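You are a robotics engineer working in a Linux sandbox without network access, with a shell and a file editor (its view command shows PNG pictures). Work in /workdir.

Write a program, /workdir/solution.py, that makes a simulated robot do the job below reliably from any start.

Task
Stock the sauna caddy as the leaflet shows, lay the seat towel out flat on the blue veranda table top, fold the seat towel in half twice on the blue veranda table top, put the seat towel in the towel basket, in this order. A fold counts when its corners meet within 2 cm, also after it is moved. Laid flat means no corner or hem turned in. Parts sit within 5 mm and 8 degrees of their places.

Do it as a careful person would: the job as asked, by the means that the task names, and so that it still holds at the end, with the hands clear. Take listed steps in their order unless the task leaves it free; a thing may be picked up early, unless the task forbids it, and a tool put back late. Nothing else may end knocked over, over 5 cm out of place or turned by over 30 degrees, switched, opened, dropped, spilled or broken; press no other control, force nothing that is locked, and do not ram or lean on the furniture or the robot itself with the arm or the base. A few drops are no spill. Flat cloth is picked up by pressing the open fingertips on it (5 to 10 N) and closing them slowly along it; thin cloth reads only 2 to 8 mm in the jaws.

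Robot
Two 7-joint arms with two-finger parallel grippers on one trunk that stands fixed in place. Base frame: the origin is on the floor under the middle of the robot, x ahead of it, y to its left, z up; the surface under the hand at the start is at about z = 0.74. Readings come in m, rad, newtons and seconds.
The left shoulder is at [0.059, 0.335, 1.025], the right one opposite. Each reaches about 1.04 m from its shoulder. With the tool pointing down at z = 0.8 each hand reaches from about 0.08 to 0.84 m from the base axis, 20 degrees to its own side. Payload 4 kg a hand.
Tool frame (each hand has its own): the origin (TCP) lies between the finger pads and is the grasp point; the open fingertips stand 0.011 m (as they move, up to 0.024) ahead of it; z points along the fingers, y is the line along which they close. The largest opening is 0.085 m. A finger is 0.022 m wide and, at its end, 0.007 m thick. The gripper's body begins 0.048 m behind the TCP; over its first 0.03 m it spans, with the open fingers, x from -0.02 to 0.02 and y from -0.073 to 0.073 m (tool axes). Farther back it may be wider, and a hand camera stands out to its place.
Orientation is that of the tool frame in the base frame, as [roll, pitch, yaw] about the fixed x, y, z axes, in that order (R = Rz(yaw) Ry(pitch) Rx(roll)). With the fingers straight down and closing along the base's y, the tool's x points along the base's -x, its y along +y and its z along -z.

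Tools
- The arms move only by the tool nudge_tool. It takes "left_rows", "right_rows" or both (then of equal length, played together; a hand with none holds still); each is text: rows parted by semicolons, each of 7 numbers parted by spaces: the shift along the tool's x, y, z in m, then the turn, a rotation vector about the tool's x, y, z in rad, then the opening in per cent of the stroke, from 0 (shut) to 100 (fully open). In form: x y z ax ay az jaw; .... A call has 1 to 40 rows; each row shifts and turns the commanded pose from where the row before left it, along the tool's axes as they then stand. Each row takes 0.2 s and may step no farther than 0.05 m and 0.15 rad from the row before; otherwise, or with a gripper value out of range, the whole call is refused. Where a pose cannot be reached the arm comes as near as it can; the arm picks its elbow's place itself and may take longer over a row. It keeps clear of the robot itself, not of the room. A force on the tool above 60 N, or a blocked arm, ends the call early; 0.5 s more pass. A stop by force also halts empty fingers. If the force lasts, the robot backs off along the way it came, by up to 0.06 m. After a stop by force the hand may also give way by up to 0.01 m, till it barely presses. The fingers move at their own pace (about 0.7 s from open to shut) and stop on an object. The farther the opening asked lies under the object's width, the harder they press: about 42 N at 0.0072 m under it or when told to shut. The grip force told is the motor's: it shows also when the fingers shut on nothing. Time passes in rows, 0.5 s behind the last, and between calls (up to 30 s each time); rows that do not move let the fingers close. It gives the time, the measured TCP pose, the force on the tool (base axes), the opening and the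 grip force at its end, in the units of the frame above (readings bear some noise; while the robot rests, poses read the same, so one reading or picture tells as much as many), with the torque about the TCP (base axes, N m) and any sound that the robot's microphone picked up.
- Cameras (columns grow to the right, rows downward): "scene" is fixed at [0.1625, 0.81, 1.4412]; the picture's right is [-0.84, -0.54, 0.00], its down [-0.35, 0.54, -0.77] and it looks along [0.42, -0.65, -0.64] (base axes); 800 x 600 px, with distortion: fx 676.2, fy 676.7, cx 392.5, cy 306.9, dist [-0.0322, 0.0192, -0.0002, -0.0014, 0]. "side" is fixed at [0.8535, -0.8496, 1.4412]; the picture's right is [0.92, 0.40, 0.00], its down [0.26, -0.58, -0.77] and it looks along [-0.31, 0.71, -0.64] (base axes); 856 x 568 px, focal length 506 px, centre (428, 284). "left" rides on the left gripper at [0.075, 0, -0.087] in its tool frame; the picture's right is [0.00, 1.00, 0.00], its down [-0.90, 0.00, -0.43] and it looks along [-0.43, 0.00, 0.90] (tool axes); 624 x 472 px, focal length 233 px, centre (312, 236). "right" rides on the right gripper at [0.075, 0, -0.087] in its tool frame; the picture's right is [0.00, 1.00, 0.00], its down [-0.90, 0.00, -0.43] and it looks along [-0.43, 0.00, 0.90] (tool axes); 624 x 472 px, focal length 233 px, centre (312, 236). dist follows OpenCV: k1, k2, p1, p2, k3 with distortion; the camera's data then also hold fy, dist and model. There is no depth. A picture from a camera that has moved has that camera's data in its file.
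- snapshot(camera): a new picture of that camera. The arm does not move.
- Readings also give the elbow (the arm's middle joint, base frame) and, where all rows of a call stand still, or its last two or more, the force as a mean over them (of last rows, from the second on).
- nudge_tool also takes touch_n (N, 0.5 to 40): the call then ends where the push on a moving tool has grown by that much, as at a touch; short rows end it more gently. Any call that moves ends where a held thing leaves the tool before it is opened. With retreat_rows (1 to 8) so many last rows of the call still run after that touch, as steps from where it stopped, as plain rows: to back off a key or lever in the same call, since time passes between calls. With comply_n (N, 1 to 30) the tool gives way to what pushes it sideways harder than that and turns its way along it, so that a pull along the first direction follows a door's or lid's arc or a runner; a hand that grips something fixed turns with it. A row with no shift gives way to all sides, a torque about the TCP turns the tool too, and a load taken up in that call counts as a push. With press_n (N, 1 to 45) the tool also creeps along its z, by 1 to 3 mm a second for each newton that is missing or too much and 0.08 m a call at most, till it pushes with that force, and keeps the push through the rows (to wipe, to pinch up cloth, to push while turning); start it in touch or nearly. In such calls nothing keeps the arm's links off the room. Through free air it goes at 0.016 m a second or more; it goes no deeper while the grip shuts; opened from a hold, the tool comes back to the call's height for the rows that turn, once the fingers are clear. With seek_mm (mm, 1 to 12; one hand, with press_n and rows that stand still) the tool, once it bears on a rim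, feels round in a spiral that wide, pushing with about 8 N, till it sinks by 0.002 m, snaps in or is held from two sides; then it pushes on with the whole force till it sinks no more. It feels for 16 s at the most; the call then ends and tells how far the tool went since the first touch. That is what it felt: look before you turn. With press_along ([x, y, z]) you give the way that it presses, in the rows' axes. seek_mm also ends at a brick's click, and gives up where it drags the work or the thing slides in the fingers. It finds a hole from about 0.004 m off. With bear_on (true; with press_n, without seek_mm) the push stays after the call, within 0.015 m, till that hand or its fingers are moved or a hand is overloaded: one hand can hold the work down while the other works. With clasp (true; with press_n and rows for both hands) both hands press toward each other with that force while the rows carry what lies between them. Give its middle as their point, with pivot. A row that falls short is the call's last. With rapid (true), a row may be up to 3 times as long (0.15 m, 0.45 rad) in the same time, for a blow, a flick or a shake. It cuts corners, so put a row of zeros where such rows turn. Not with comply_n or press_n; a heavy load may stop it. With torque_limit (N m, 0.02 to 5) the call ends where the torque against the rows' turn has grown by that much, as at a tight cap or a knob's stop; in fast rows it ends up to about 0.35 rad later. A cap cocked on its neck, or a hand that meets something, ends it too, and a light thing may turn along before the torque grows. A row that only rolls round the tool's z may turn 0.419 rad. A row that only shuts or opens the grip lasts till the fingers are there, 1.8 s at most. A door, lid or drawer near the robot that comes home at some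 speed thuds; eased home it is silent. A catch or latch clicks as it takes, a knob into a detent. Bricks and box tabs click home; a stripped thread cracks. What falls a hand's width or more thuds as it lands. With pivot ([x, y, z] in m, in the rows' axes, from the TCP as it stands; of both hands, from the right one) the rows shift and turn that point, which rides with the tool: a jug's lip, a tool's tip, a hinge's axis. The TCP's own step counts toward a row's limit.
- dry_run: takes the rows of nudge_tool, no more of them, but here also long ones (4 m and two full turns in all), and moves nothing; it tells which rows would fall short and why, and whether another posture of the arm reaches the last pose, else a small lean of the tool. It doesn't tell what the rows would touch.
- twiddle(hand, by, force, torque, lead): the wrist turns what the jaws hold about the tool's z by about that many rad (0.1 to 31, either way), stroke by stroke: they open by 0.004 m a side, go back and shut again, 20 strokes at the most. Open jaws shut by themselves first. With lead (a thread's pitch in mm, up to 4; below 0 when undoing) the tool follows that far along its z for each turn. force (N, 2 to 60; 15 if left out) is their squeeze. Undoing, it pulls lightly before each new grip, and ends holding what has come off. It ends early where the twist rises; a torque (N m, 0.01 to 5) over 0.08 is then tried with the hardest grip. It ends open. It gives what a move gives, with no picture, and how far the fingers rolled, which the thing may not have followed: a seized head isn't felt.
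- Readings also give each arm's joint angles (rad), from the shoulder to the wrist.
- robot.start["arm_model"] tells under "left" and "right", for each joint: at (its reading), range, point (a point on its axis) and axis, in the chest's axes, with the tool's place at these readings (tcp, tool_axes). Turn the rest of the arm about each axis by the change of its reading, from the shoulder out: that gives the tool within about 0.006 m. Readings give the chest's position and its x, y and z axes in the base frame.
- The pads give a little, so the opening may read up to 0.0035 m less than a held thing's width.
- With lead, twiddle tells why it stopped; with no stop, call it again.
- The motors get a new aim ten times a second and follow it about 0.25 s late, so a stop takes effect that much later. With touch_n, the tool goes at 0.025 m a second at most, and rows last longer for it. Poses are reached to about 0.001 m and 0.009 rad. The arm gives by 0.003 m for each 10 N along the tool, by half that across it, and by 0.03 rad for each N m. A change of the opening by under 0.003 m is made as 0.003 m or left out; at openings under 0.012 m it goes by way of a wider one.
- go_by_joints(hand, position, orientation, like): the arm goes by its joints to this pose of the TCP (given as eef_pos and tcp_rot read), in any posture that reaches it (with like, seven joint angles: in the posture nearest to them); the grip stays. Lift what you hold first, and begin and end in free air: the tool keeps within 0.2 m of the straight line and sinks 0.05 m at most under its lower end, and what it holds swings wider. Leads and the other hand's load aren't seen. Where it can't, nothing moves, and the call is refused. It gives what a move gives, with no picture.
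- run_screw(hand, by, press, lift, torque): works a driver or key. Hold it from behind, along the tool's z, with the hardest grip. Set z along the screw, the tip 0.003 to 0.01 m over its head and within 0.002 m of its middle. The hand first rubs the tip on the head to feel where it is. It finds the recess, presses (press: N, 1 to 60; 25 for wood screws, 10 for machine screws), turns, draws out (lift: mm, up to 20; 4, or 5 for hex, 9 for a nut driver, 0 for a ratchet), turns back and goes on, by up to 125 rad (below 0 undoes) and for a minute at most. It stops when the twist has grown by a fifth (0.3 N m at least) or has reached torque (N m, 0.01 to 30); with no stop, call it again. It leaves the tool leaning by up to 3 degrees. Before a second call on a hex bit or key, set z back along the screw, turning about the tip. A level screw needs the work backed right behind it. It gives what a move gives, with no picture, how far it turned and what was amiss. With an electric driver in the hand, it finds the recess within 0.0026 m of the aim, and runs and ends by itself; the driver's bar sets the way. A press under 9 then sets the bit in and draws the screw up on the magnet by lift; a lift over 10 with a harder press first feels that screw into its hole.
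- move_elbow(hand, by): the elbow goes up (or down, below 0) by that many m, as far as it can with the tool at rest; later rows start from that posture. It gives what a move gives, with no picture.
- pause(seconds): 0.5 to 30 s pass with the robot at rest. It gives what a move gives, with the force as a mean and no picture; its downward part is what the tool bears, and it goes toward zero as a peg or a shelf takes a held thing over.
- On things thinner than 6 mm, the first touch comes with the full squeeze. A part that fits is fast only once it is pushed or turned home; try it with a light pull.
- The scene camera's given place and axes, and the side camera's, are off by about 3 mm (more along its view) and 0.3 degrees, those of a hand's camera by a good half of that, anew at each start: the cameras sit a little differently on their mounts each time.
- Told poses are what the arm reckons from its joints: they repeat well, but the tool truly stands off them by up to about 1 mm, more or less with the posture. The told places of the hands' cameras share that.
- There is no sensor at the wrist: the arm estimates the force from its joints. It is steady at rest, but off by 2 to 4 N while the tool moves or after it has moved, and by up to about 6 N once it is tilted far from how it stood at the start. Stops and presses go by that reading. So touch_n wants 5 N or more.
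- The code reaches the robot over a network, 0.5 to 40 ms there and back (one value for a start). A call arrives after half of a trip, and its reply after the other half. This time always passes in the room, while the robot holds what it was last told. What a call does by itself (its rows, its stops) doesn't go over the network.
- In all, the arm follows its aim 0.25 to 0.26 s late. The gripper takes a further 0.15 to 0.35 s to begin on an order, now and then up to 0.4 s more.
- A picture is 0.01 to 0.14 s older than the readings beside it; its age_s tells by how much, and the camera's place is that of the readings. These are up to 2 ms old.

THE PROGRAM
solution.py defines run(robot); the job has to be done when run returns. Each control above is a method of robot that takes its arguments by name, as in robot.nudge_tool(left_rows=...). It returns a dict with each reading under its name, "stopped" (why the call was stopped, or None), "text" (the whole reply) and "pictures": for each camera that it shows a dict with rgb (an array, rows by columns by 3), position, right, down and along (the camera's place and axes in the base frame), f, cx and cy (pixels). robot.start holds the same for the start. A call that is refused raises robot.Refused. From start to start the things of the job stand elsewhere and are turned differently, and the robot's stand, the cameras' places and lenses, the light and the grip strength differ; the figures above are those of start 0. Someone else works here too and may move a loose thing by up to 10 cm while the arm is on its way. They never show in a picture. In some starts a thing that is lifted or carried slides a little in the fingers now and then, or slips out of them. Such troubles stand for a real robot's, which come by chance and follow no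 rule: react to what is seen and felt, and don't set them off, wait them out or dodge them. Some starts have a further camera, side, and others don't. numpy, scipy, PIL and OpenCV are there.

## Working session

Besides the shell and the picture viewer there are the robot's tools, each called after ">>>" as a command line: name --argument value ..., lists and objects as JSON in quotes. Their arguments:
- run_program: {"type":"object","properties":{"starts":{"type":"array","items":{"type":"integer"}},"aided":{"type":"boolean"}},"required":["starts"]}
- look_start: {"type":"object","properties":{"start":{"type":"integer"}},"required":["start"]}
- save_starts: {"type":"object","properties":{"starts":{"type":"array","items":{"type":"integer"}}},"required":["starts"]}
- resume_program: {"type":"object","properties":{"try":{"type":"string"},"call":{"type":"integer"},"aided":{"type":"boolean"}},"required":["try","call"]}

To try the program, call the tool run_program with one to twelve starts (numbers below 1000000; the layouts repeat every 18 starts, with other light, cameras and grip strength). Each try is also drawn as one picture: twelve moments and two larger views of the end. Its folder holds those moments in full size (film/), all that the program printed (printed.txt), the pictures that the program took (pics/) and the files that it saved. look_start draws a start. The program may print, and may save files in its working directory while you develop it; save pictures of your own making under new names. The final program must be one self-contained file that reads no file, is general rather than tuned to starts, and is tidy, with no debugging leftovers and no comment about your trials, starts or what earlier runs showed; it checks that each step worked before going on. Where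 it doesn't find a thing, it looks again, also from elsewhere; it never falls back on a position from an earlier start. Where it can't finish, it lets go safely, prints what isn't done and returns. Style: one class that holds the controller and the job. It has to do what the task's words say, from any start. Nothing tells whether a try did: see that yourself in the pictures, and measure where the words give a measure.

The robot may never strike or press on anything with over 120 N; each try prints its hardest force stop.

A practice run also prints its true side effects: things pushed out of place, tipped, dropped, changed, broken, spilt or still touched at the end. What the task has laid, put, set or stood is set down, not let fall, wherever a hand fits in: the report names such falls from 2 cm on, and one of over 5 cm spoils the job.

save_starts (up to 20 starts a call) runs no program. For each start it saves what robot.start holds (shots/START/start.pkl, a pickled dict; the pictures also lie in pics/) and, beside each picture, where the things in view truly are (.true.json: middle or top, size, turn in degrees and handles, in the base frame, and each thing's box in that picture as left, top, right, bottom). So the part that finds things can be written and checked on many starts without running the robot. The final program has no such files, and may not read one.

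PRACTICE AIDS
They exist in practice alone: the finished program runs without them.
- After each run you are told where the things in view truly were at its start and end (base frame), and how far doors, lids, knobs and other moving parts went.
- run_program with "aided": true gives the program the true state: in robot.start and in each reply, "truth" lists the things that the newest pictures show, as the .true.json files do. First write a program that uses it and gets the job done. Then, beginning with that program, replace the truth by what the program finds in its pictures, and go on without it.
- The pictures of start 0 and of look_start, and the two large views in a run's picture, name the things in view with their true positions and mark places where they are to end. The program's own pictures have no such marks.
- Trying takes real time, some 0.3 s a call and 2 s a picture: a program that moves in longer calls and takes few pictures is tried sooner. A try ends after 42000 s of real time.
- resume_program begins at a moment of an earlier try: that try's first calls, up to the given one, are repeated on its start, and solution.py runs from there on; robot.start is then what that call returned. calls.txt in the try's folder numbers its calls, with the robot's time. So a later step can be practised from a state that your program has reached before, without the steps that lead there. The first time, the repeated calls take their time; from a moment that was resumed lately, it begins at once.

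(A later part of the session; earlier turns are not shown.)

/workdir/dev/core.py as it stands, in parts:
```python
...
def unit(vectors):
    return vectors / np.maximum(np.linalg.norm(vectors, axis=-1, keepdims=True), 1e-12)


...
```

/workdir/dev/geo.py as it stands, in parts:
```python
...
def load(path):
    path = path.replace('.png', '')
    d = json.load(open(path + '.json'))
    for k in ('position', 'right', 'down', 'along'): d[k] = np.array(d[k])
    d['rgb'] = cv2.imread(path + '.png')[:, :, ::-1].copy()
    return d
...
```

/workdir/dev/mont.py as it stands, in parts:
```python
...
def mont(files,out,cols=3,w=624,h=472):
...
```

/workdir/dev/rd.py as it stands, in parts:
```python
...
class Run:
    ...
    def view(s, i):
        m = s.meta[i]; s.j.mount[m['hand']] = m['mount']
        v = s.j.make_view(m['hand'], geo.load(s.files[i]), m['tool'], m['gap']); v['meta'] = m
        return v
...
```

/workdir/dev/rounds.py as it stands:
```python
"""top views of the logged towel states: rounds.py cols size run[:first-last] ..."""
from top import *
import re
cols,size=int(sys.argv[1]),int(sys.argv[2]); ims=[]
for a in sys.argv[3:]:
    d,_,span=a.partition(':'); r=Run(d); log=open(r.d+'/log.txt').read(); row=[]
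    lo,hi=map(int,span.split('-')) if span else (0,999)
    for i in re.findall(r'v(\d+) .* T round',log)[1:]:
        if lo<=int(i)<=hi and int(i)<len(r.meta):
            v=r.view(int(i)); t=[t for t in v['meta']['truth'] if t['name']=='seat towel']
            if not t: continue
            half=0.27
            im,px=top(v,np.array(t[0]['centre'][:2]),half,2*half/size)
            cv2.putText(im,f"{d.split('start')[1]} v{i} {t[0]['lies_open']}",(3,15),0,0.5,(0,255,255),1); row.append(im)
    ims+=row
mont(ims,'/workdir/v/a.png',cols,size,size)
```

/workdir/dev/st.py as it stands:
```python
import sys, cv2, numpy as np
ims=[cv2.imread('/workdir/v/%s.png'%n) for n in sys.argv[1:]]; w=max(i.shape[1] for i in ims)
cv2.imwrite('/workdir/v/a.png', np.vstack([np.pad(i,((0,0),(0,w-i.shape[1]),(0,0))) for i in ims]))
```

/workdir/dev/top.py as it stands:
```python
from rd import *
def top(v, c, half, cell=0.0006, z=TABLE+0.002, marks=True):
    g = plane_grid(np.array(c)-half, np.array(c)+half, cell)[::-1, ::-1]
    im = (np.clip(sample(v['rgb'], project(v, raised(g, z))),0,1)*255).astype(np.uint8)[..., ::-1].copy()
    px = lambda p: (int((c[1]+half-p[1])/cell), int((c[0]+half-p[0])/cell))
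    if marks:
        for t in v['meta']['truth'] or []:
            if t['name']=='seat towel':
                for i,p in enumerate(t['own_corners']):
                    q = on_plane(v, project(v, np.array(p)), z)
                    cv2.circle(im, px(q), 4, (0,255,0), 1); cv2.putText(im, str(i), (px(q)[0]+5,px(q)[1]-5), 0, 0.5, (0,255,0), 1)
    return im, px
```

View /workdir/runs/084_start32/film.png

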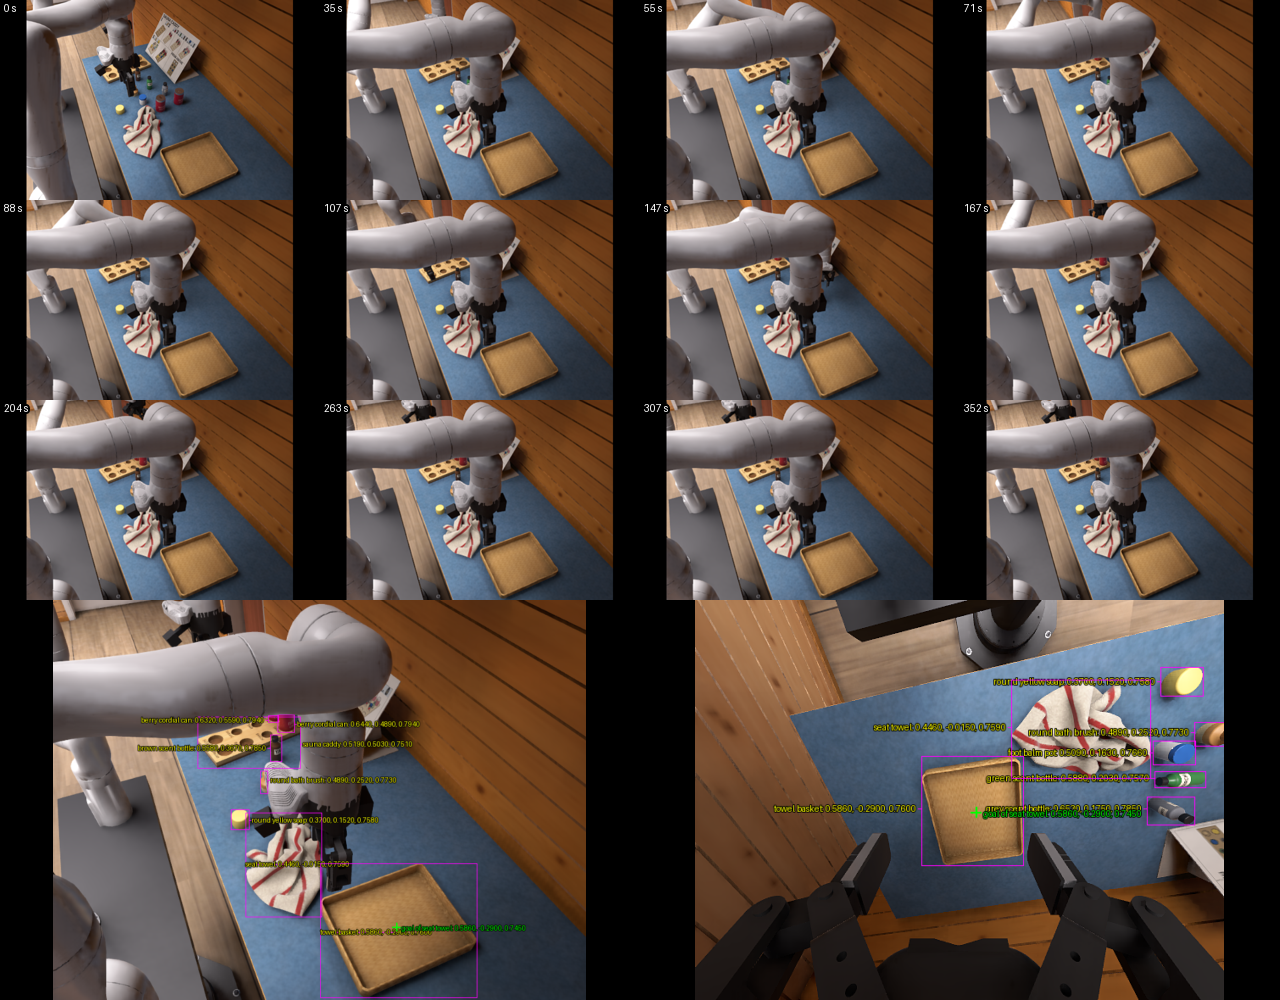

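```bash
cd /workdir/dev
cat > cc.py <<'E'
"""corner close-ups from round views: cc.py cols size run:view ..."""
from top import *
cols,size=int(sys.argv[1]),int(sys.argv[2]); ims=[]
for a in sys.argv[3:]:
    d,i=a.split(':'); r=Run(d); v=r.view(int(i)); t=[t for t in v['meta']['truth'] if t['name']=='seat towel'][0]
    c=np.array(t['own_corners']); done=[]
    for p in c[np.argsort(-c[:,1])]:
        if any(np.linalg.norm(p[:2]-q)<0.06 for q in done): continue
        done.append(p[:2]); half=0.075
        im,px=top(v,p[:2]+0.03*unit(np.array(t['centre'][:2])-p[:2]),half,2*half/size)
        cv2.putText(im,f"{d.split('start')[1]} v{i}",(3,15),0,0.5,(0,255,255),1); ims.append(im)
mont(ims,'/workdir/v/a.png',cols,size,size)
E
python cc.py 8 190 084_start19:69 084_start23:68 084_start30:72 084_start31:109 084_start33:109 084_start35:69; cp ../v/a.png ../v/b.png; python cc.py 6 253 084_start19:78 084_start23:77 084_start30:81 084_start31:118 084_start33:118 084_start35:78; cp ../v/a.png ../v/c.png; python st.py b c
```

```text
(no output)
```

View /workdir/v/a.png

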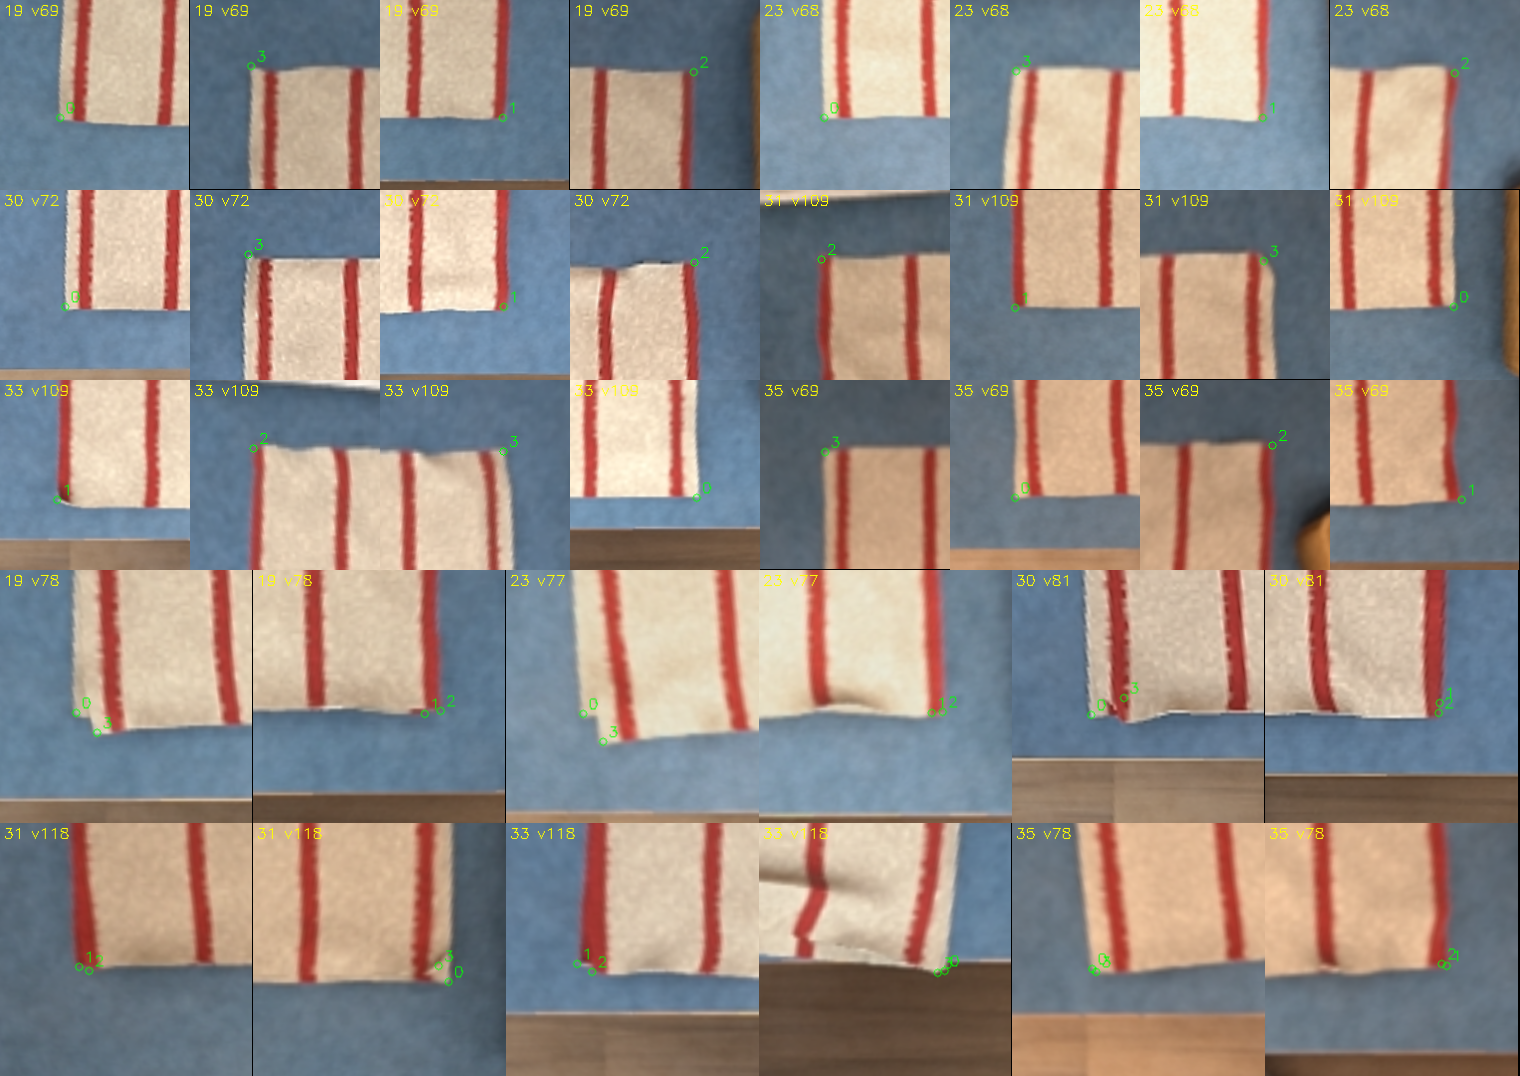

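```bash
cd /workdir/runs; for s in 19 23 30 31 33 35; do echo "== $s"; sed -n '/C flat/,/STEP second/p' 084_start$s/log.txt | grep -E " C |level|touch|!!|STOP" | sed -E 's/\[[0-9]+ (v[0-9]+) t[0-9]+ r[0-9]+\]//; s/touch (\w+) \[.*\]/touch \1/' | cut -c1-110; done
```

```text
== 19
 C flat [[380, 158, 8], [371, -272, 0], [706, -282, 0], [707, 152, 8]] 0.75
 touch left -0.0001
 touch right -0.0006
 C pinched [[380, 158, 8], [371, -272, 0], [697, -262, 4], [686, 130, 8]] 0.768
 C down [[374, 157, 8], [374, -270, 0], [460, -247, 2], [450, 123, 2]] 0.767
 C left [[371, 156, 8], [367, -270, 0], [369, -276, 8], [361, 146, 7]] 0.756
 level left 0.002
 level right 0.002
 C half [[372, 157, 4], [368, -270, 0], [370, -276, 7], [360, 146, 1]] 0.756
== 23
 C flat [[386, 236, 2], [381, -192, 0], [711, -205, 0], [719, 221, 0]] 0.749
 touch left -0.0001
 touch right -0.0004
 C pinched [[386, 236, 2], [381, -192, 0], [697, -186, 28], [682, 205, 30]] 0.772
 C down [[381, 236, 3], [381, -192, 0], [446, -197, 15], [453, 210, 18]] 0.768
 C left [[378, 236, 2], [381, -193, 0], [382, -195, 13], [410, 206, 39]] 0.78
 level left 0.0017
 level right 0.002
 C half [[379, 235, 3], [381, -193, 0], [382, -195, 10], [363, 221, 8]] 0.758
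== 30
 C flat [[269, 238, 0], [273, -196, 0], [607, -196, 0], [602, 225, 13]] 0.754
 touch left 0.0
 touch right 0.0003
 C pinched [[269, 238, 0], [273, -196, 0], [586, -166, 30], [569, 206, 37]] 0.778
 C down [[263, 236, 0], [274, -193, 0], [343, -178, 21], [341, 200, 29]] 0.77
 C left [[244, 235, 0], [264, -197, 0], [259, -190, 7], [249, 216, 3]] 0.76
 level left 0.0019
 level right 0.0023
 C half [[246, 236, 1], [262, -194, 0], [256, -193, 2], [256, 216, 2]] 0.756
== 31
 C flat [[360, -239, 0], [357, 193, 1], [686, 197, 6], [693, -228, 0]] 0.751
 touch left -0.0003
 touch right 0.0001
 C pinched [[359, -240, 0], [357, 193, 1], [670, 183, 18], [660, -216, 40]] 0.781
 C down [[364, -241, 1], [362, 195, 1], [423, 179, 6], [421, -219, 39]] 0.782
 C left [[363, -241, 1], [359, 194, 1], [357, 187, 3], [371, -226, 18]] 0.759
 level left 0.0017
 level right 0.002
 C half [[360, -238, 1], [358, 192, 1], [356, 185, 3], [370, -225, 18]] 0.759
== 33
 C flat [[397, -225, 5], [405, 206, 15], [731, 204, 5], [733, -213, 0]] 0.756
 touch left -0.0004
 touch right -0.0004
 C pinched [[397, -225, 5], [406, 206, 15], [709, 194, 18], [714, -197, 9]] 0.77
 C down [[380, -226, 1], [411, 204, 16], [465, 195, 7], [453, -217, 5]] 0.772
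 C left [[366, -224, 1], [400, 205, 9], [395, 199, 5], [367, -215, 12]] 0.758
 level left 0.0022
 level right 0.0015
 C half [[366, -223, 2], [401, 204, 10], [396, 197, 6], [366, -215, 11]] 0.757
== 35
 C flat [[312, 312, 0], [323, -118, 11], [647, -112, 12], [646, 314, 0]] 0.754
 touch left -0.0019
 touch right -0.0011
 C pinched [[313, 313, 0], [323, -118, 11], [619, -97, 34], [625, 301, 10]] 0.775
 C down [[305, 310, 0], [328, -118, 13], [372, -113, 35], [388, 296, 8]] 0.776
 C left [[299, 307, 0], [326, -121, 7], [326, -117, 7], [297, 303, 5]] 0.758
 level left 0.0015
 level right 0.0019
 C half [[298, 307, 0], [323, -121, 2], [324, -117, 4], [297, 303, 4]] 0.755
```

```bash
cd /workdir/dev; python rounds.py 8 196 084_start25:48-128 084_start26:57-120 084_start27:62-111 084_start31:52-109 084_start33:48-109
```

```text
(no output)
```

View /workdir/v/a.png

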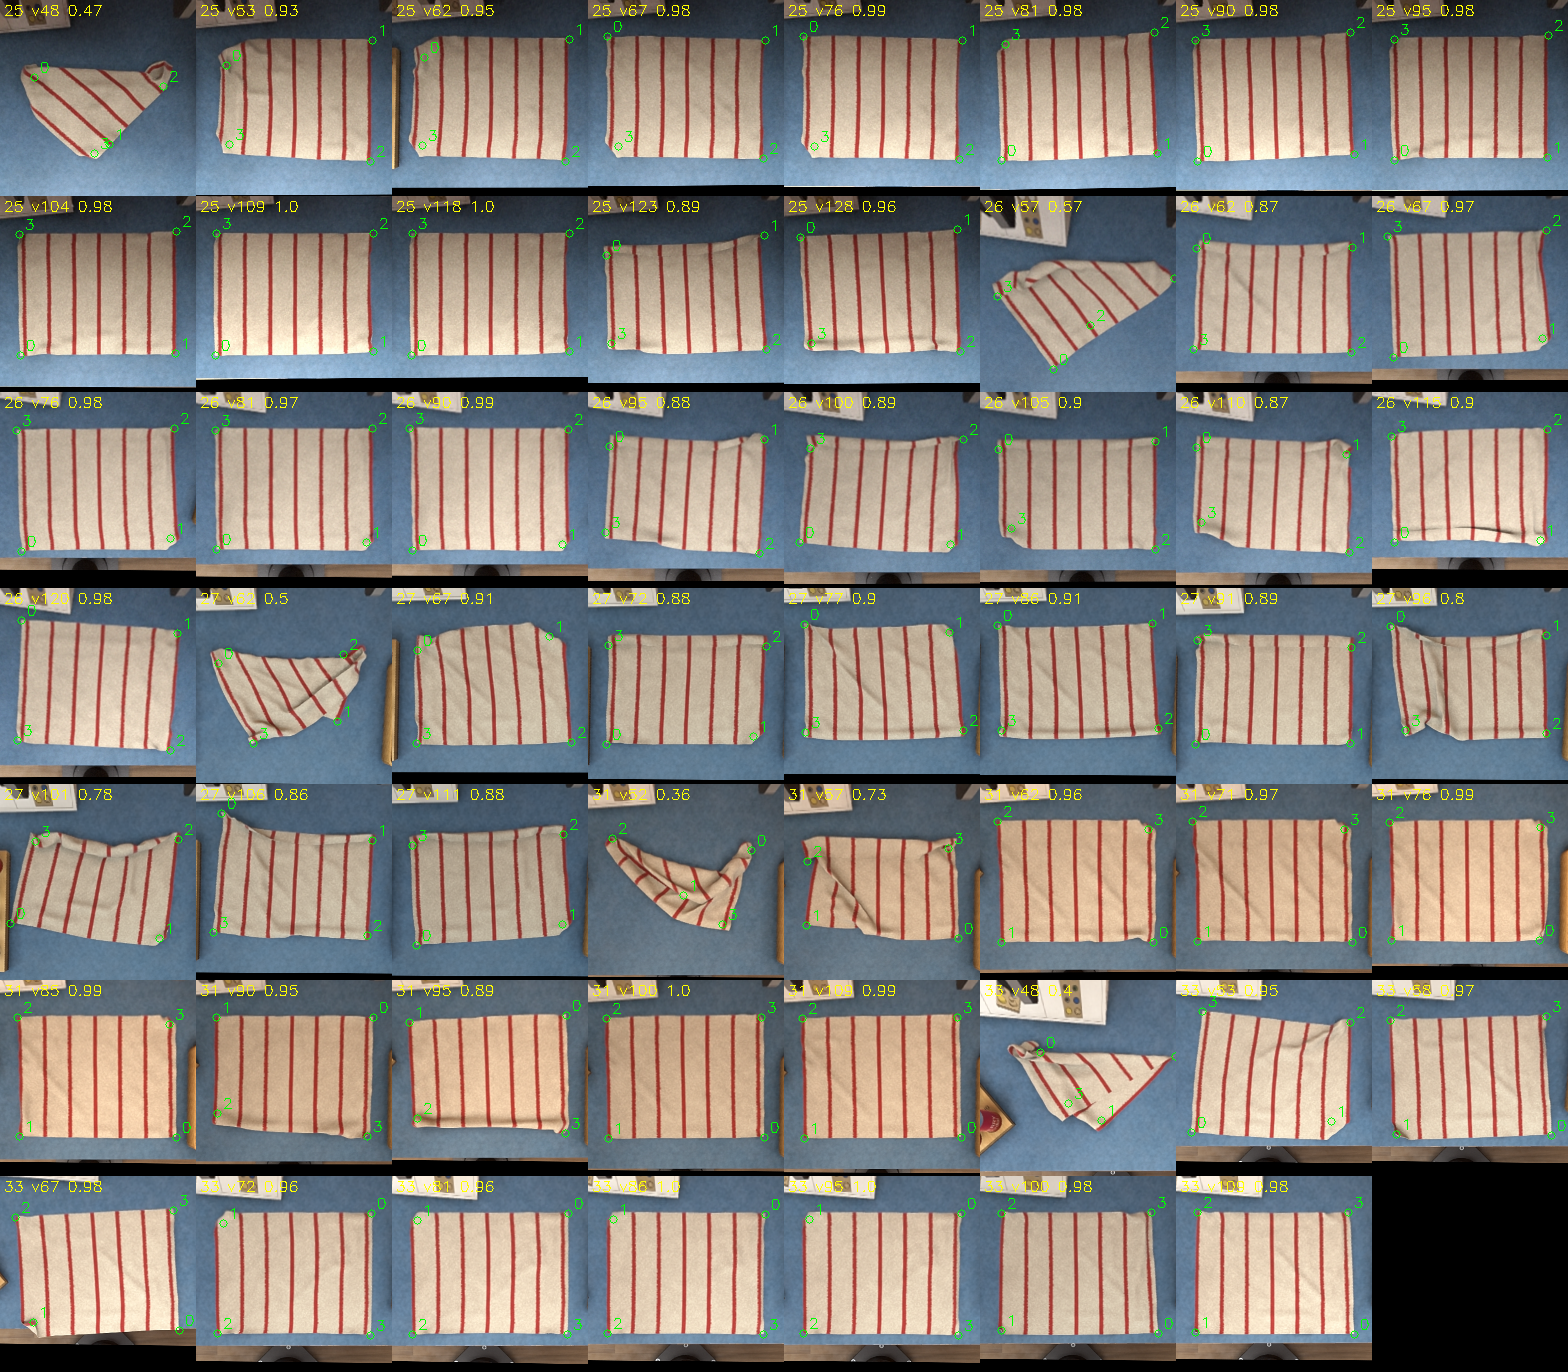

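```bash
cd /workdir/dev
cat > lays.py <<'E'
"""per lay: how the free corners hung and how they came to lie"""
import re,glob,sys,numpy as np
for d in sorted(glob.glob('/workdir/runs/'+sys.argv[1]), key=lambda d:int(d.split('start')[1])):
    L=open(d+'/log.txt').read().split('\n')
    for i,l in enumerate(L):
        m=re.search(r'v(\d+) .* LAY (\w)\w+ (\w)\w+ \[\s*(\S+)\s+(\S+)\] (\S+)',l)
        if not m or m[2]!='g': continue
        way=np.array([float(m[4]),float(m[5])]); drop=float(m[6])*1000+2
        j=next((k for k in range(i,len(L)) if 'T round' in L[k]),None)
        hung=[x for x in L[i:j] if 'C hung' in x]; eased=[x for x in L[i:j] if 'eased' in x]
        if not hung or j is None: continue
        h=np.array(eval(re.search(r'\[\[.*\]\]',hung[0])[0])); o=np.argsort(h[:,2]); free,held=sorted(o[:2]),sorted(o[2:])
        a=np.array(eval(re.search(r'\[\[.*\]\]',L[j])[0]))*1000; b=re.search(r'open (\S+)',[x for x in L[:i] if 'T round' in x][-1])[1]
        pair={f:min(held,key=lambda k:np.linalg.norm(a[k,:2]-a[f,:2])) for f in free}
        print(d.split('start')[1],'v'+m[1],m[3].upper()+('s' if drop>400 else '+' if way[0]>0 else '-'),b,'->',re.search(r'open (\S+)',L[j])[1],'w',re.search(r'eased (.*)',eased[0])[1],'free',[int(f) for f in free],
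              'fwd',np.round((h[free,:2]-h[held,:2].mean(0))@way).astype(int),'z',h[free,2],'short',[round(drop-np.linalg.norm(a[pair[f],:2]-a[f,:2])) for f in free],'zf',np.round(a[free,2]-741).astype(int),'zh',np.round(a[held,2]-741).astype(int))
E
python lays.py '084*'
```

```text
18 v80 F- 0.86 -> 0.79 w [0.0067, 0.0035] free [2, 3] fwd [ -4 -18] z [40 54] short [21, 102] zf [0 0] zh [6 6]
18 v85 F- 0.79 -> 0.96 w [0.0019, 0.0024] free [0, 1] fwd [-10  10] z [23 15] short [56, 12] zf [10  1] zh [11  9]
18 v99 Ks 0.98 -> 0.96 w [0.0027, 0.0019] free [1, 2] fwd [-56 -62] z [29 26] short [8, 29] zf [1 8] zh [25 24]
19 v55 F- 0.85 -> 0.99 w [0.0024, 0.0024] free [2, 3] fwd [ 16 -56] z [ 4 17] short [-2, 5] zf [0 8] zh [7 0]
21 v65 Ks 0.75 -> 0.91 w [0.002, 0.0025] free [0, 3] fwd [-32 -14] z [32  1] short [32, 0] zf [0 1] zh [0 0]
21 v79 F+ 0.91 -> 0.89 w [0.0025, 0.0027] free [0, 1] fwd [0 6] z [4 9] short [43, 72] zf [ 4 17] zh [ 9 32]
21 v84 K- 0.89 -> 1.0 w [0.0025, 0.0025] free [2, 3] fwd [-68 -48] z [7 9] short [9, 2] zf [ 1 12] zh [ 0 19]
25 v62 Ks 0.95 -> 0.98 w [0.0024, 0.0024] free [0, 3] fwd [-19 -26] z [21 16] short [-2, 31] zf [2 0] zh [4 0]
25 v76 F+ 0.99 -> 0.98 w [0.0024, 0.0027] free [0, 1] fwd [-8  8] z [ 3 12] short [20, 3] zf [0 0] zh [12 22]
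25 v90 K- 0.98 -> 0.98 w [0.0027, 0.0024] free [2, 3] fwd [-46 -46] z [ 2 30] short [-1, 13] zf [ 5 25] zh [0 0]
25 v104 Ks 0.98 -> 1.0 w [0.002, 0.0024] free [0, 3] fwd [-46 -64] z [15 38] short [-2, 12] zf [ 1 22] zh [1 8]
25 v118 F+ 1.0 -> 0.89 w [0.0024, 0.0024] free [2, 3] fwd [29 54] z [10 15] short [27, 91] zf [0 0] zh [ 6 25]
25 v123 K- 0.89 -> 0.96 w [0.0092, 0.0027] free [0, 1] fwd [-20 -56] z [22 11] short [38, 1] zf [3 8] zh [0 0]
26 v62 F+ 0.87 -> 0.97 w [0.0025, 0.0025] free [0, 1] fwd [ 8 50] z [ 4 18] short [4, 43] zf [3 0] zh [15 14]
26 v76 Ks 0.98 -> 0.97 w [0.0025, 0.0025] free [1, 2] fwd [ 10 -16] z [12 22] short [17, 12] zf [0 4] zh [ 0 26]
26 v90 F+ 0.99 -> 0.88 w [0.0025, 0.0025] free [2, 3] fwd [36 29] z [ 2 14] short [24, 96] zf [2 0] zh [ 9 15]
26 v95 F+ 0.88 -> 0.89 w [0.0028, 0.0025] free [0, 1] fwd [ 4 14] z [41 23] short [71, 47] zf [0 0] zh [14  6]
26 v100 F+ 0.89 -> 0.9 w [0.0025, 0.0025] free [2, 3] fwd [ 1 24] z [ 5 11] short [36, 114] zf [0 2] zh [10  2]
26 v105 Ks 0.9 -> 0.87 w [0.0025, 0.0025] free [0, 3] fwd [-61   4] z [19 15] short [24, 15] zf [6 3] zh [12  0]
26 v110 F- 0.87 -> 0.9 w [0.0064, 0.0025] free [2, 3] fwd [-14 -44] z [10 51] short [23, 50] zf [ 0 23] zh [3 0]
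26 v115 F- 0.9 -> 0.98 w [0.002, 0.0025] free [0, 1] fwd [-24 -28] z [ 0 18] short [4, 16] zf [ 7 15] zh [0 0]
27 v67 F+ 0.91 -> 0.88 w [0.0025, 0.0025] free [0, 1] fwd [13 29] z [ 5 16] short [67, 85] zf [4 0] zh [ 9 13]
27 v72 F+ 0.88 -> 0.9 w [0.0022, 0.0022] free [2, 3] fwd [58 22] z [17  6] short [65, 39] zf [0 0] zh [ 9 18]
27 v86 F+ 0.91 -> 0.89 w [0.0032, 0.0029] free [0, 1] fwd [24 -4] z [41 45] short [57, 69] zf [2 0] zh [ 3 25]
27 v91 F+ 0.89 -> 0.8 w [0.0025, 0.0025] free [2, 3] fwd [  6 -15] z [ 8 22] short [70, 51] zf [0 0] zh [18 15]
27 v96 F+ 0.8 -> 0.78 w [0.0029, 0.0029] free [0, 1] fwd [28 20] z [79 37] short [97, 62] zf [0 0] zh [14  2]
27 v101 F+ 0.78 -> 0.86 w [0.0029, 0.0025] free [2, 3] fwd [24 24] z [ 8 23] short [71, 13] zf [0 0] zh [22  2]
27 v106 F+ 0.86 -> 0.88 w [0.0025, 0.0029] free [0, 1] fwd [ 2 -8] z [ 2 43] short [62, 88] zf [0 0] zh [ 8 14]
27 v111 F+ 0.88 -> 0.87 w [0.0029, 0.0025] free [2, 3] fwd [-11 -35] z [ 7 23] short [53, 43] zf [0 0] zh [ 9 18]
27 v116 F+ 0.87 -> 0.79 w [0.0076, 0.0029] free [0, 1] fwd [18 -6] z [64 41] short [141, 80] zf [0 0] zh [13 17]
27 v121 F- 0.79 -> 0.87 w [0.0029, 0.0029] free [0, 1] fwd [-31   1] z [59 56] short [20, 66] zf [ 9 16] zh [0 0]
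30 v53 F- 0.92 -> 0.9 w [0.0025, 0.0025] free [2, 3] fwd [-11   7] z [9 3] short [63, 55] zf [ 5 13] zh [ 9 14]
30 v58 K+ 0.9 -> 0.99 w [0.0025, 0.0025] free [0, 1] fwd [-40  12] z [2 0] short [0, -1] zf [3 0] zh [ 0 15]
31 v57 K- 0.73 -> 0.96 w [0.0023, 0.0023] free [2, 3] fwd [-42 -54] z [ 9 18] short [0, 22] zf [5 0] zh [0 1]
31 v71 Ks 0.97 -> 0.99 w [0.0023, 0.0023] free [0, 3] fwd [-11 -88] z [ 2 42] short [26, 16] zf [0 0] zh [1 8]
31 v85 F+ 0.99 -> 0.95 w [0.0023, 0.0023] free [2, 3] fwd [54 38] z [ 8 15] short [69, 10] zf [ 0 14] zh [9 0]
31 v90 K- 0.95 -> 0.89 w [0.0031, 0.0023] free [0, 1] fwd [-56 -32] z [13 39] short [10, 68] zf [7 0] zh [ 1 10]
31 v95 F- 0.89 -> 1.0 w [0.0016, 0.0016] free [2, 3] fwd [-38 -33] z [0 0] short [2, 0] zf [6 0] zh [0 1]
33 v53 Fs 0.95 -> 0.97 w [0.0023, 0.0023] free [1, 2] fwd [16 46] z [11  4] short [16, 3] zf [34  2] zh [3 3]
33 v67 F- 0.98 -> 0.96 w [0.0027, 0.0023] free [0, 1] fwd [-13  39] z [ 2 16] short [-4, 26] zf [0 0] zh [0 0]
33 v81 Ks 0.96 -> 1.0 w [0.0023, 0.0023] free [1, 2] fwd [-56 -10] z [38  0] short [14, 1] zf [0 0] zh [0 0]
33 v95 F+ 1.0 -> 0.98 w [0.0027, 0.0023] free [0, 1] fwd [ 20 -13] z [ 5 22] short [-1, 15] zf [ 5 15] zh [8 0]
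35 v55 Ks 0.87 -> 0.96 w [0.0023, 0.0023] free [1, 2] fwd [-40 -48] z [ 0 26] short [9, 7] zf [20 13] zh [0 0]
```

```bash
cd /workdir/dev; cat top.py; cat > hp.py <<'E'
from top import *
import re
ims=[]
for d in sys.argv[1:]:
    r=Run(d); log=open(r.d+'/log.txt').read(); i=int(re.findall(r'v(\d+) .* T round',log)[0])
    v=r.view(i); t=[t for t in v['meta']['truth'] if t['name']=='seat towel'][0]; half=0.16
    im,px=top(v,np.array(t['centre'][:2]),half,2*half/500); ims.append(im)
mont(ims,'/workdir/v/a.png',3,500,500)
E
python hp.py 084_start19 084_start33 084_start31 056_start10 084_start25 084_start35; grep -h -m1 "T round" ../runs/056_*/log.txt ../runs/084_*/log.txt | cut -d' ' -f7-10 | sort | uniq -c; python - <<'E'
import json,glob,numpy as np
for s in range(18):
    for f in glob.glob(f'/workdir/shots/{s}/pics/*scene*.true.json')[:1]:
        t=json.load(open(f)); t=t if isinstance(t,list) else t.get('things',t)
        for x in t:
            if x['name']=='seat towel': print(s,x['lies_open'],np.round((np.array(x['own_corners'])-x['centre'])[:,:2]*1000).astype(int).tolist())
E
```

```text
from rd import *
def top(v, c, half, cell=0.0006, z=TABLE+0.002, marks=True):
    g = plane_grid(np.array(c)-half, np.array(c)+half, cell)[::-1, ::-1]
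    im = (np.clip(sample(v['rgb'], project(v, raised(g, z))),0,1)*255).astype(np.uint8)[..., ::-1].copy()
    px = lambda p: (int((c[1]+half-p[1])/cell), int((c[0]+half-p[0])/cell))
    if marks:
        for t in v['meta']['truth'] or []:
            if t['name']=='seat towel':
                for i,p in enumerate(t['own_corners']):
                    q = on_plane(v, project(v, np.array(p)), z)
                    cv2.circle(im, px(q), 4, (0,255,0), 1); cv2.putText(im, str(i), (px(q)[0]+5,px(q)[1]-5), 0, 0.5, (0,255,0), 1)
    return im, px
      1 open 0.24 top 0.805
     22 open 0.27 top 0.802
0 0.27 [[10, 105], [65, -43], [-54, -116], [-99, 51]]
1 0.27 [[10, 105], [65, -43], [-54, -116], [-99, 51]]
2 0.27 [[10, 105], [65, -43], [-54, -115], [-99, 52]]
3 0.27 [[10, 105], [65, -43], [-54, -116], [-99, 51]]
4 0.27 [[10, 105], [65, -43], [-54, -115], [-99, 52]]
5 0.27 [[10, 105], [65, -43], [-54, -116], [-99, 51]]
6 0.27 [[10, 105], [65, -43], [-54, -116], [-99, 51]]
7 0.27 [[10, 105], [65, -43], [-54, -116], [-99, 51]]
8 0.27 [[10, 105], [65, -43], [-54, -116], [-99, 51]]
9 0.27 [[10, 105], [65, -43], [-54, -115], [-99, 51]]
10 0.24 [[4, 116], [65, -33], [-33, -118], [-55, 63]]
11 0.27 [[10, 105], [65, -43], [-54, -115], [-99, 52]]
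12 0.27 [[10, 105], [65, -43], [-54, -116], [-99, 51]]
13 0.27 [[10, 105], [65, -43], [-54, -115], [-99, 52]]
14 0.27 [[10, 105], [65, -43], [-54, -115], [-99, 52]]
15 0.27 [[10, 105], [65, -43], [-54, -115], [-99, 51]]
16 0.27 [[10, 105], [65, -43], [-54, -116], [-99, 51]]
17 0.27 [[10, 105], [65, -43], [-54, -115], [-99, 52]]
```

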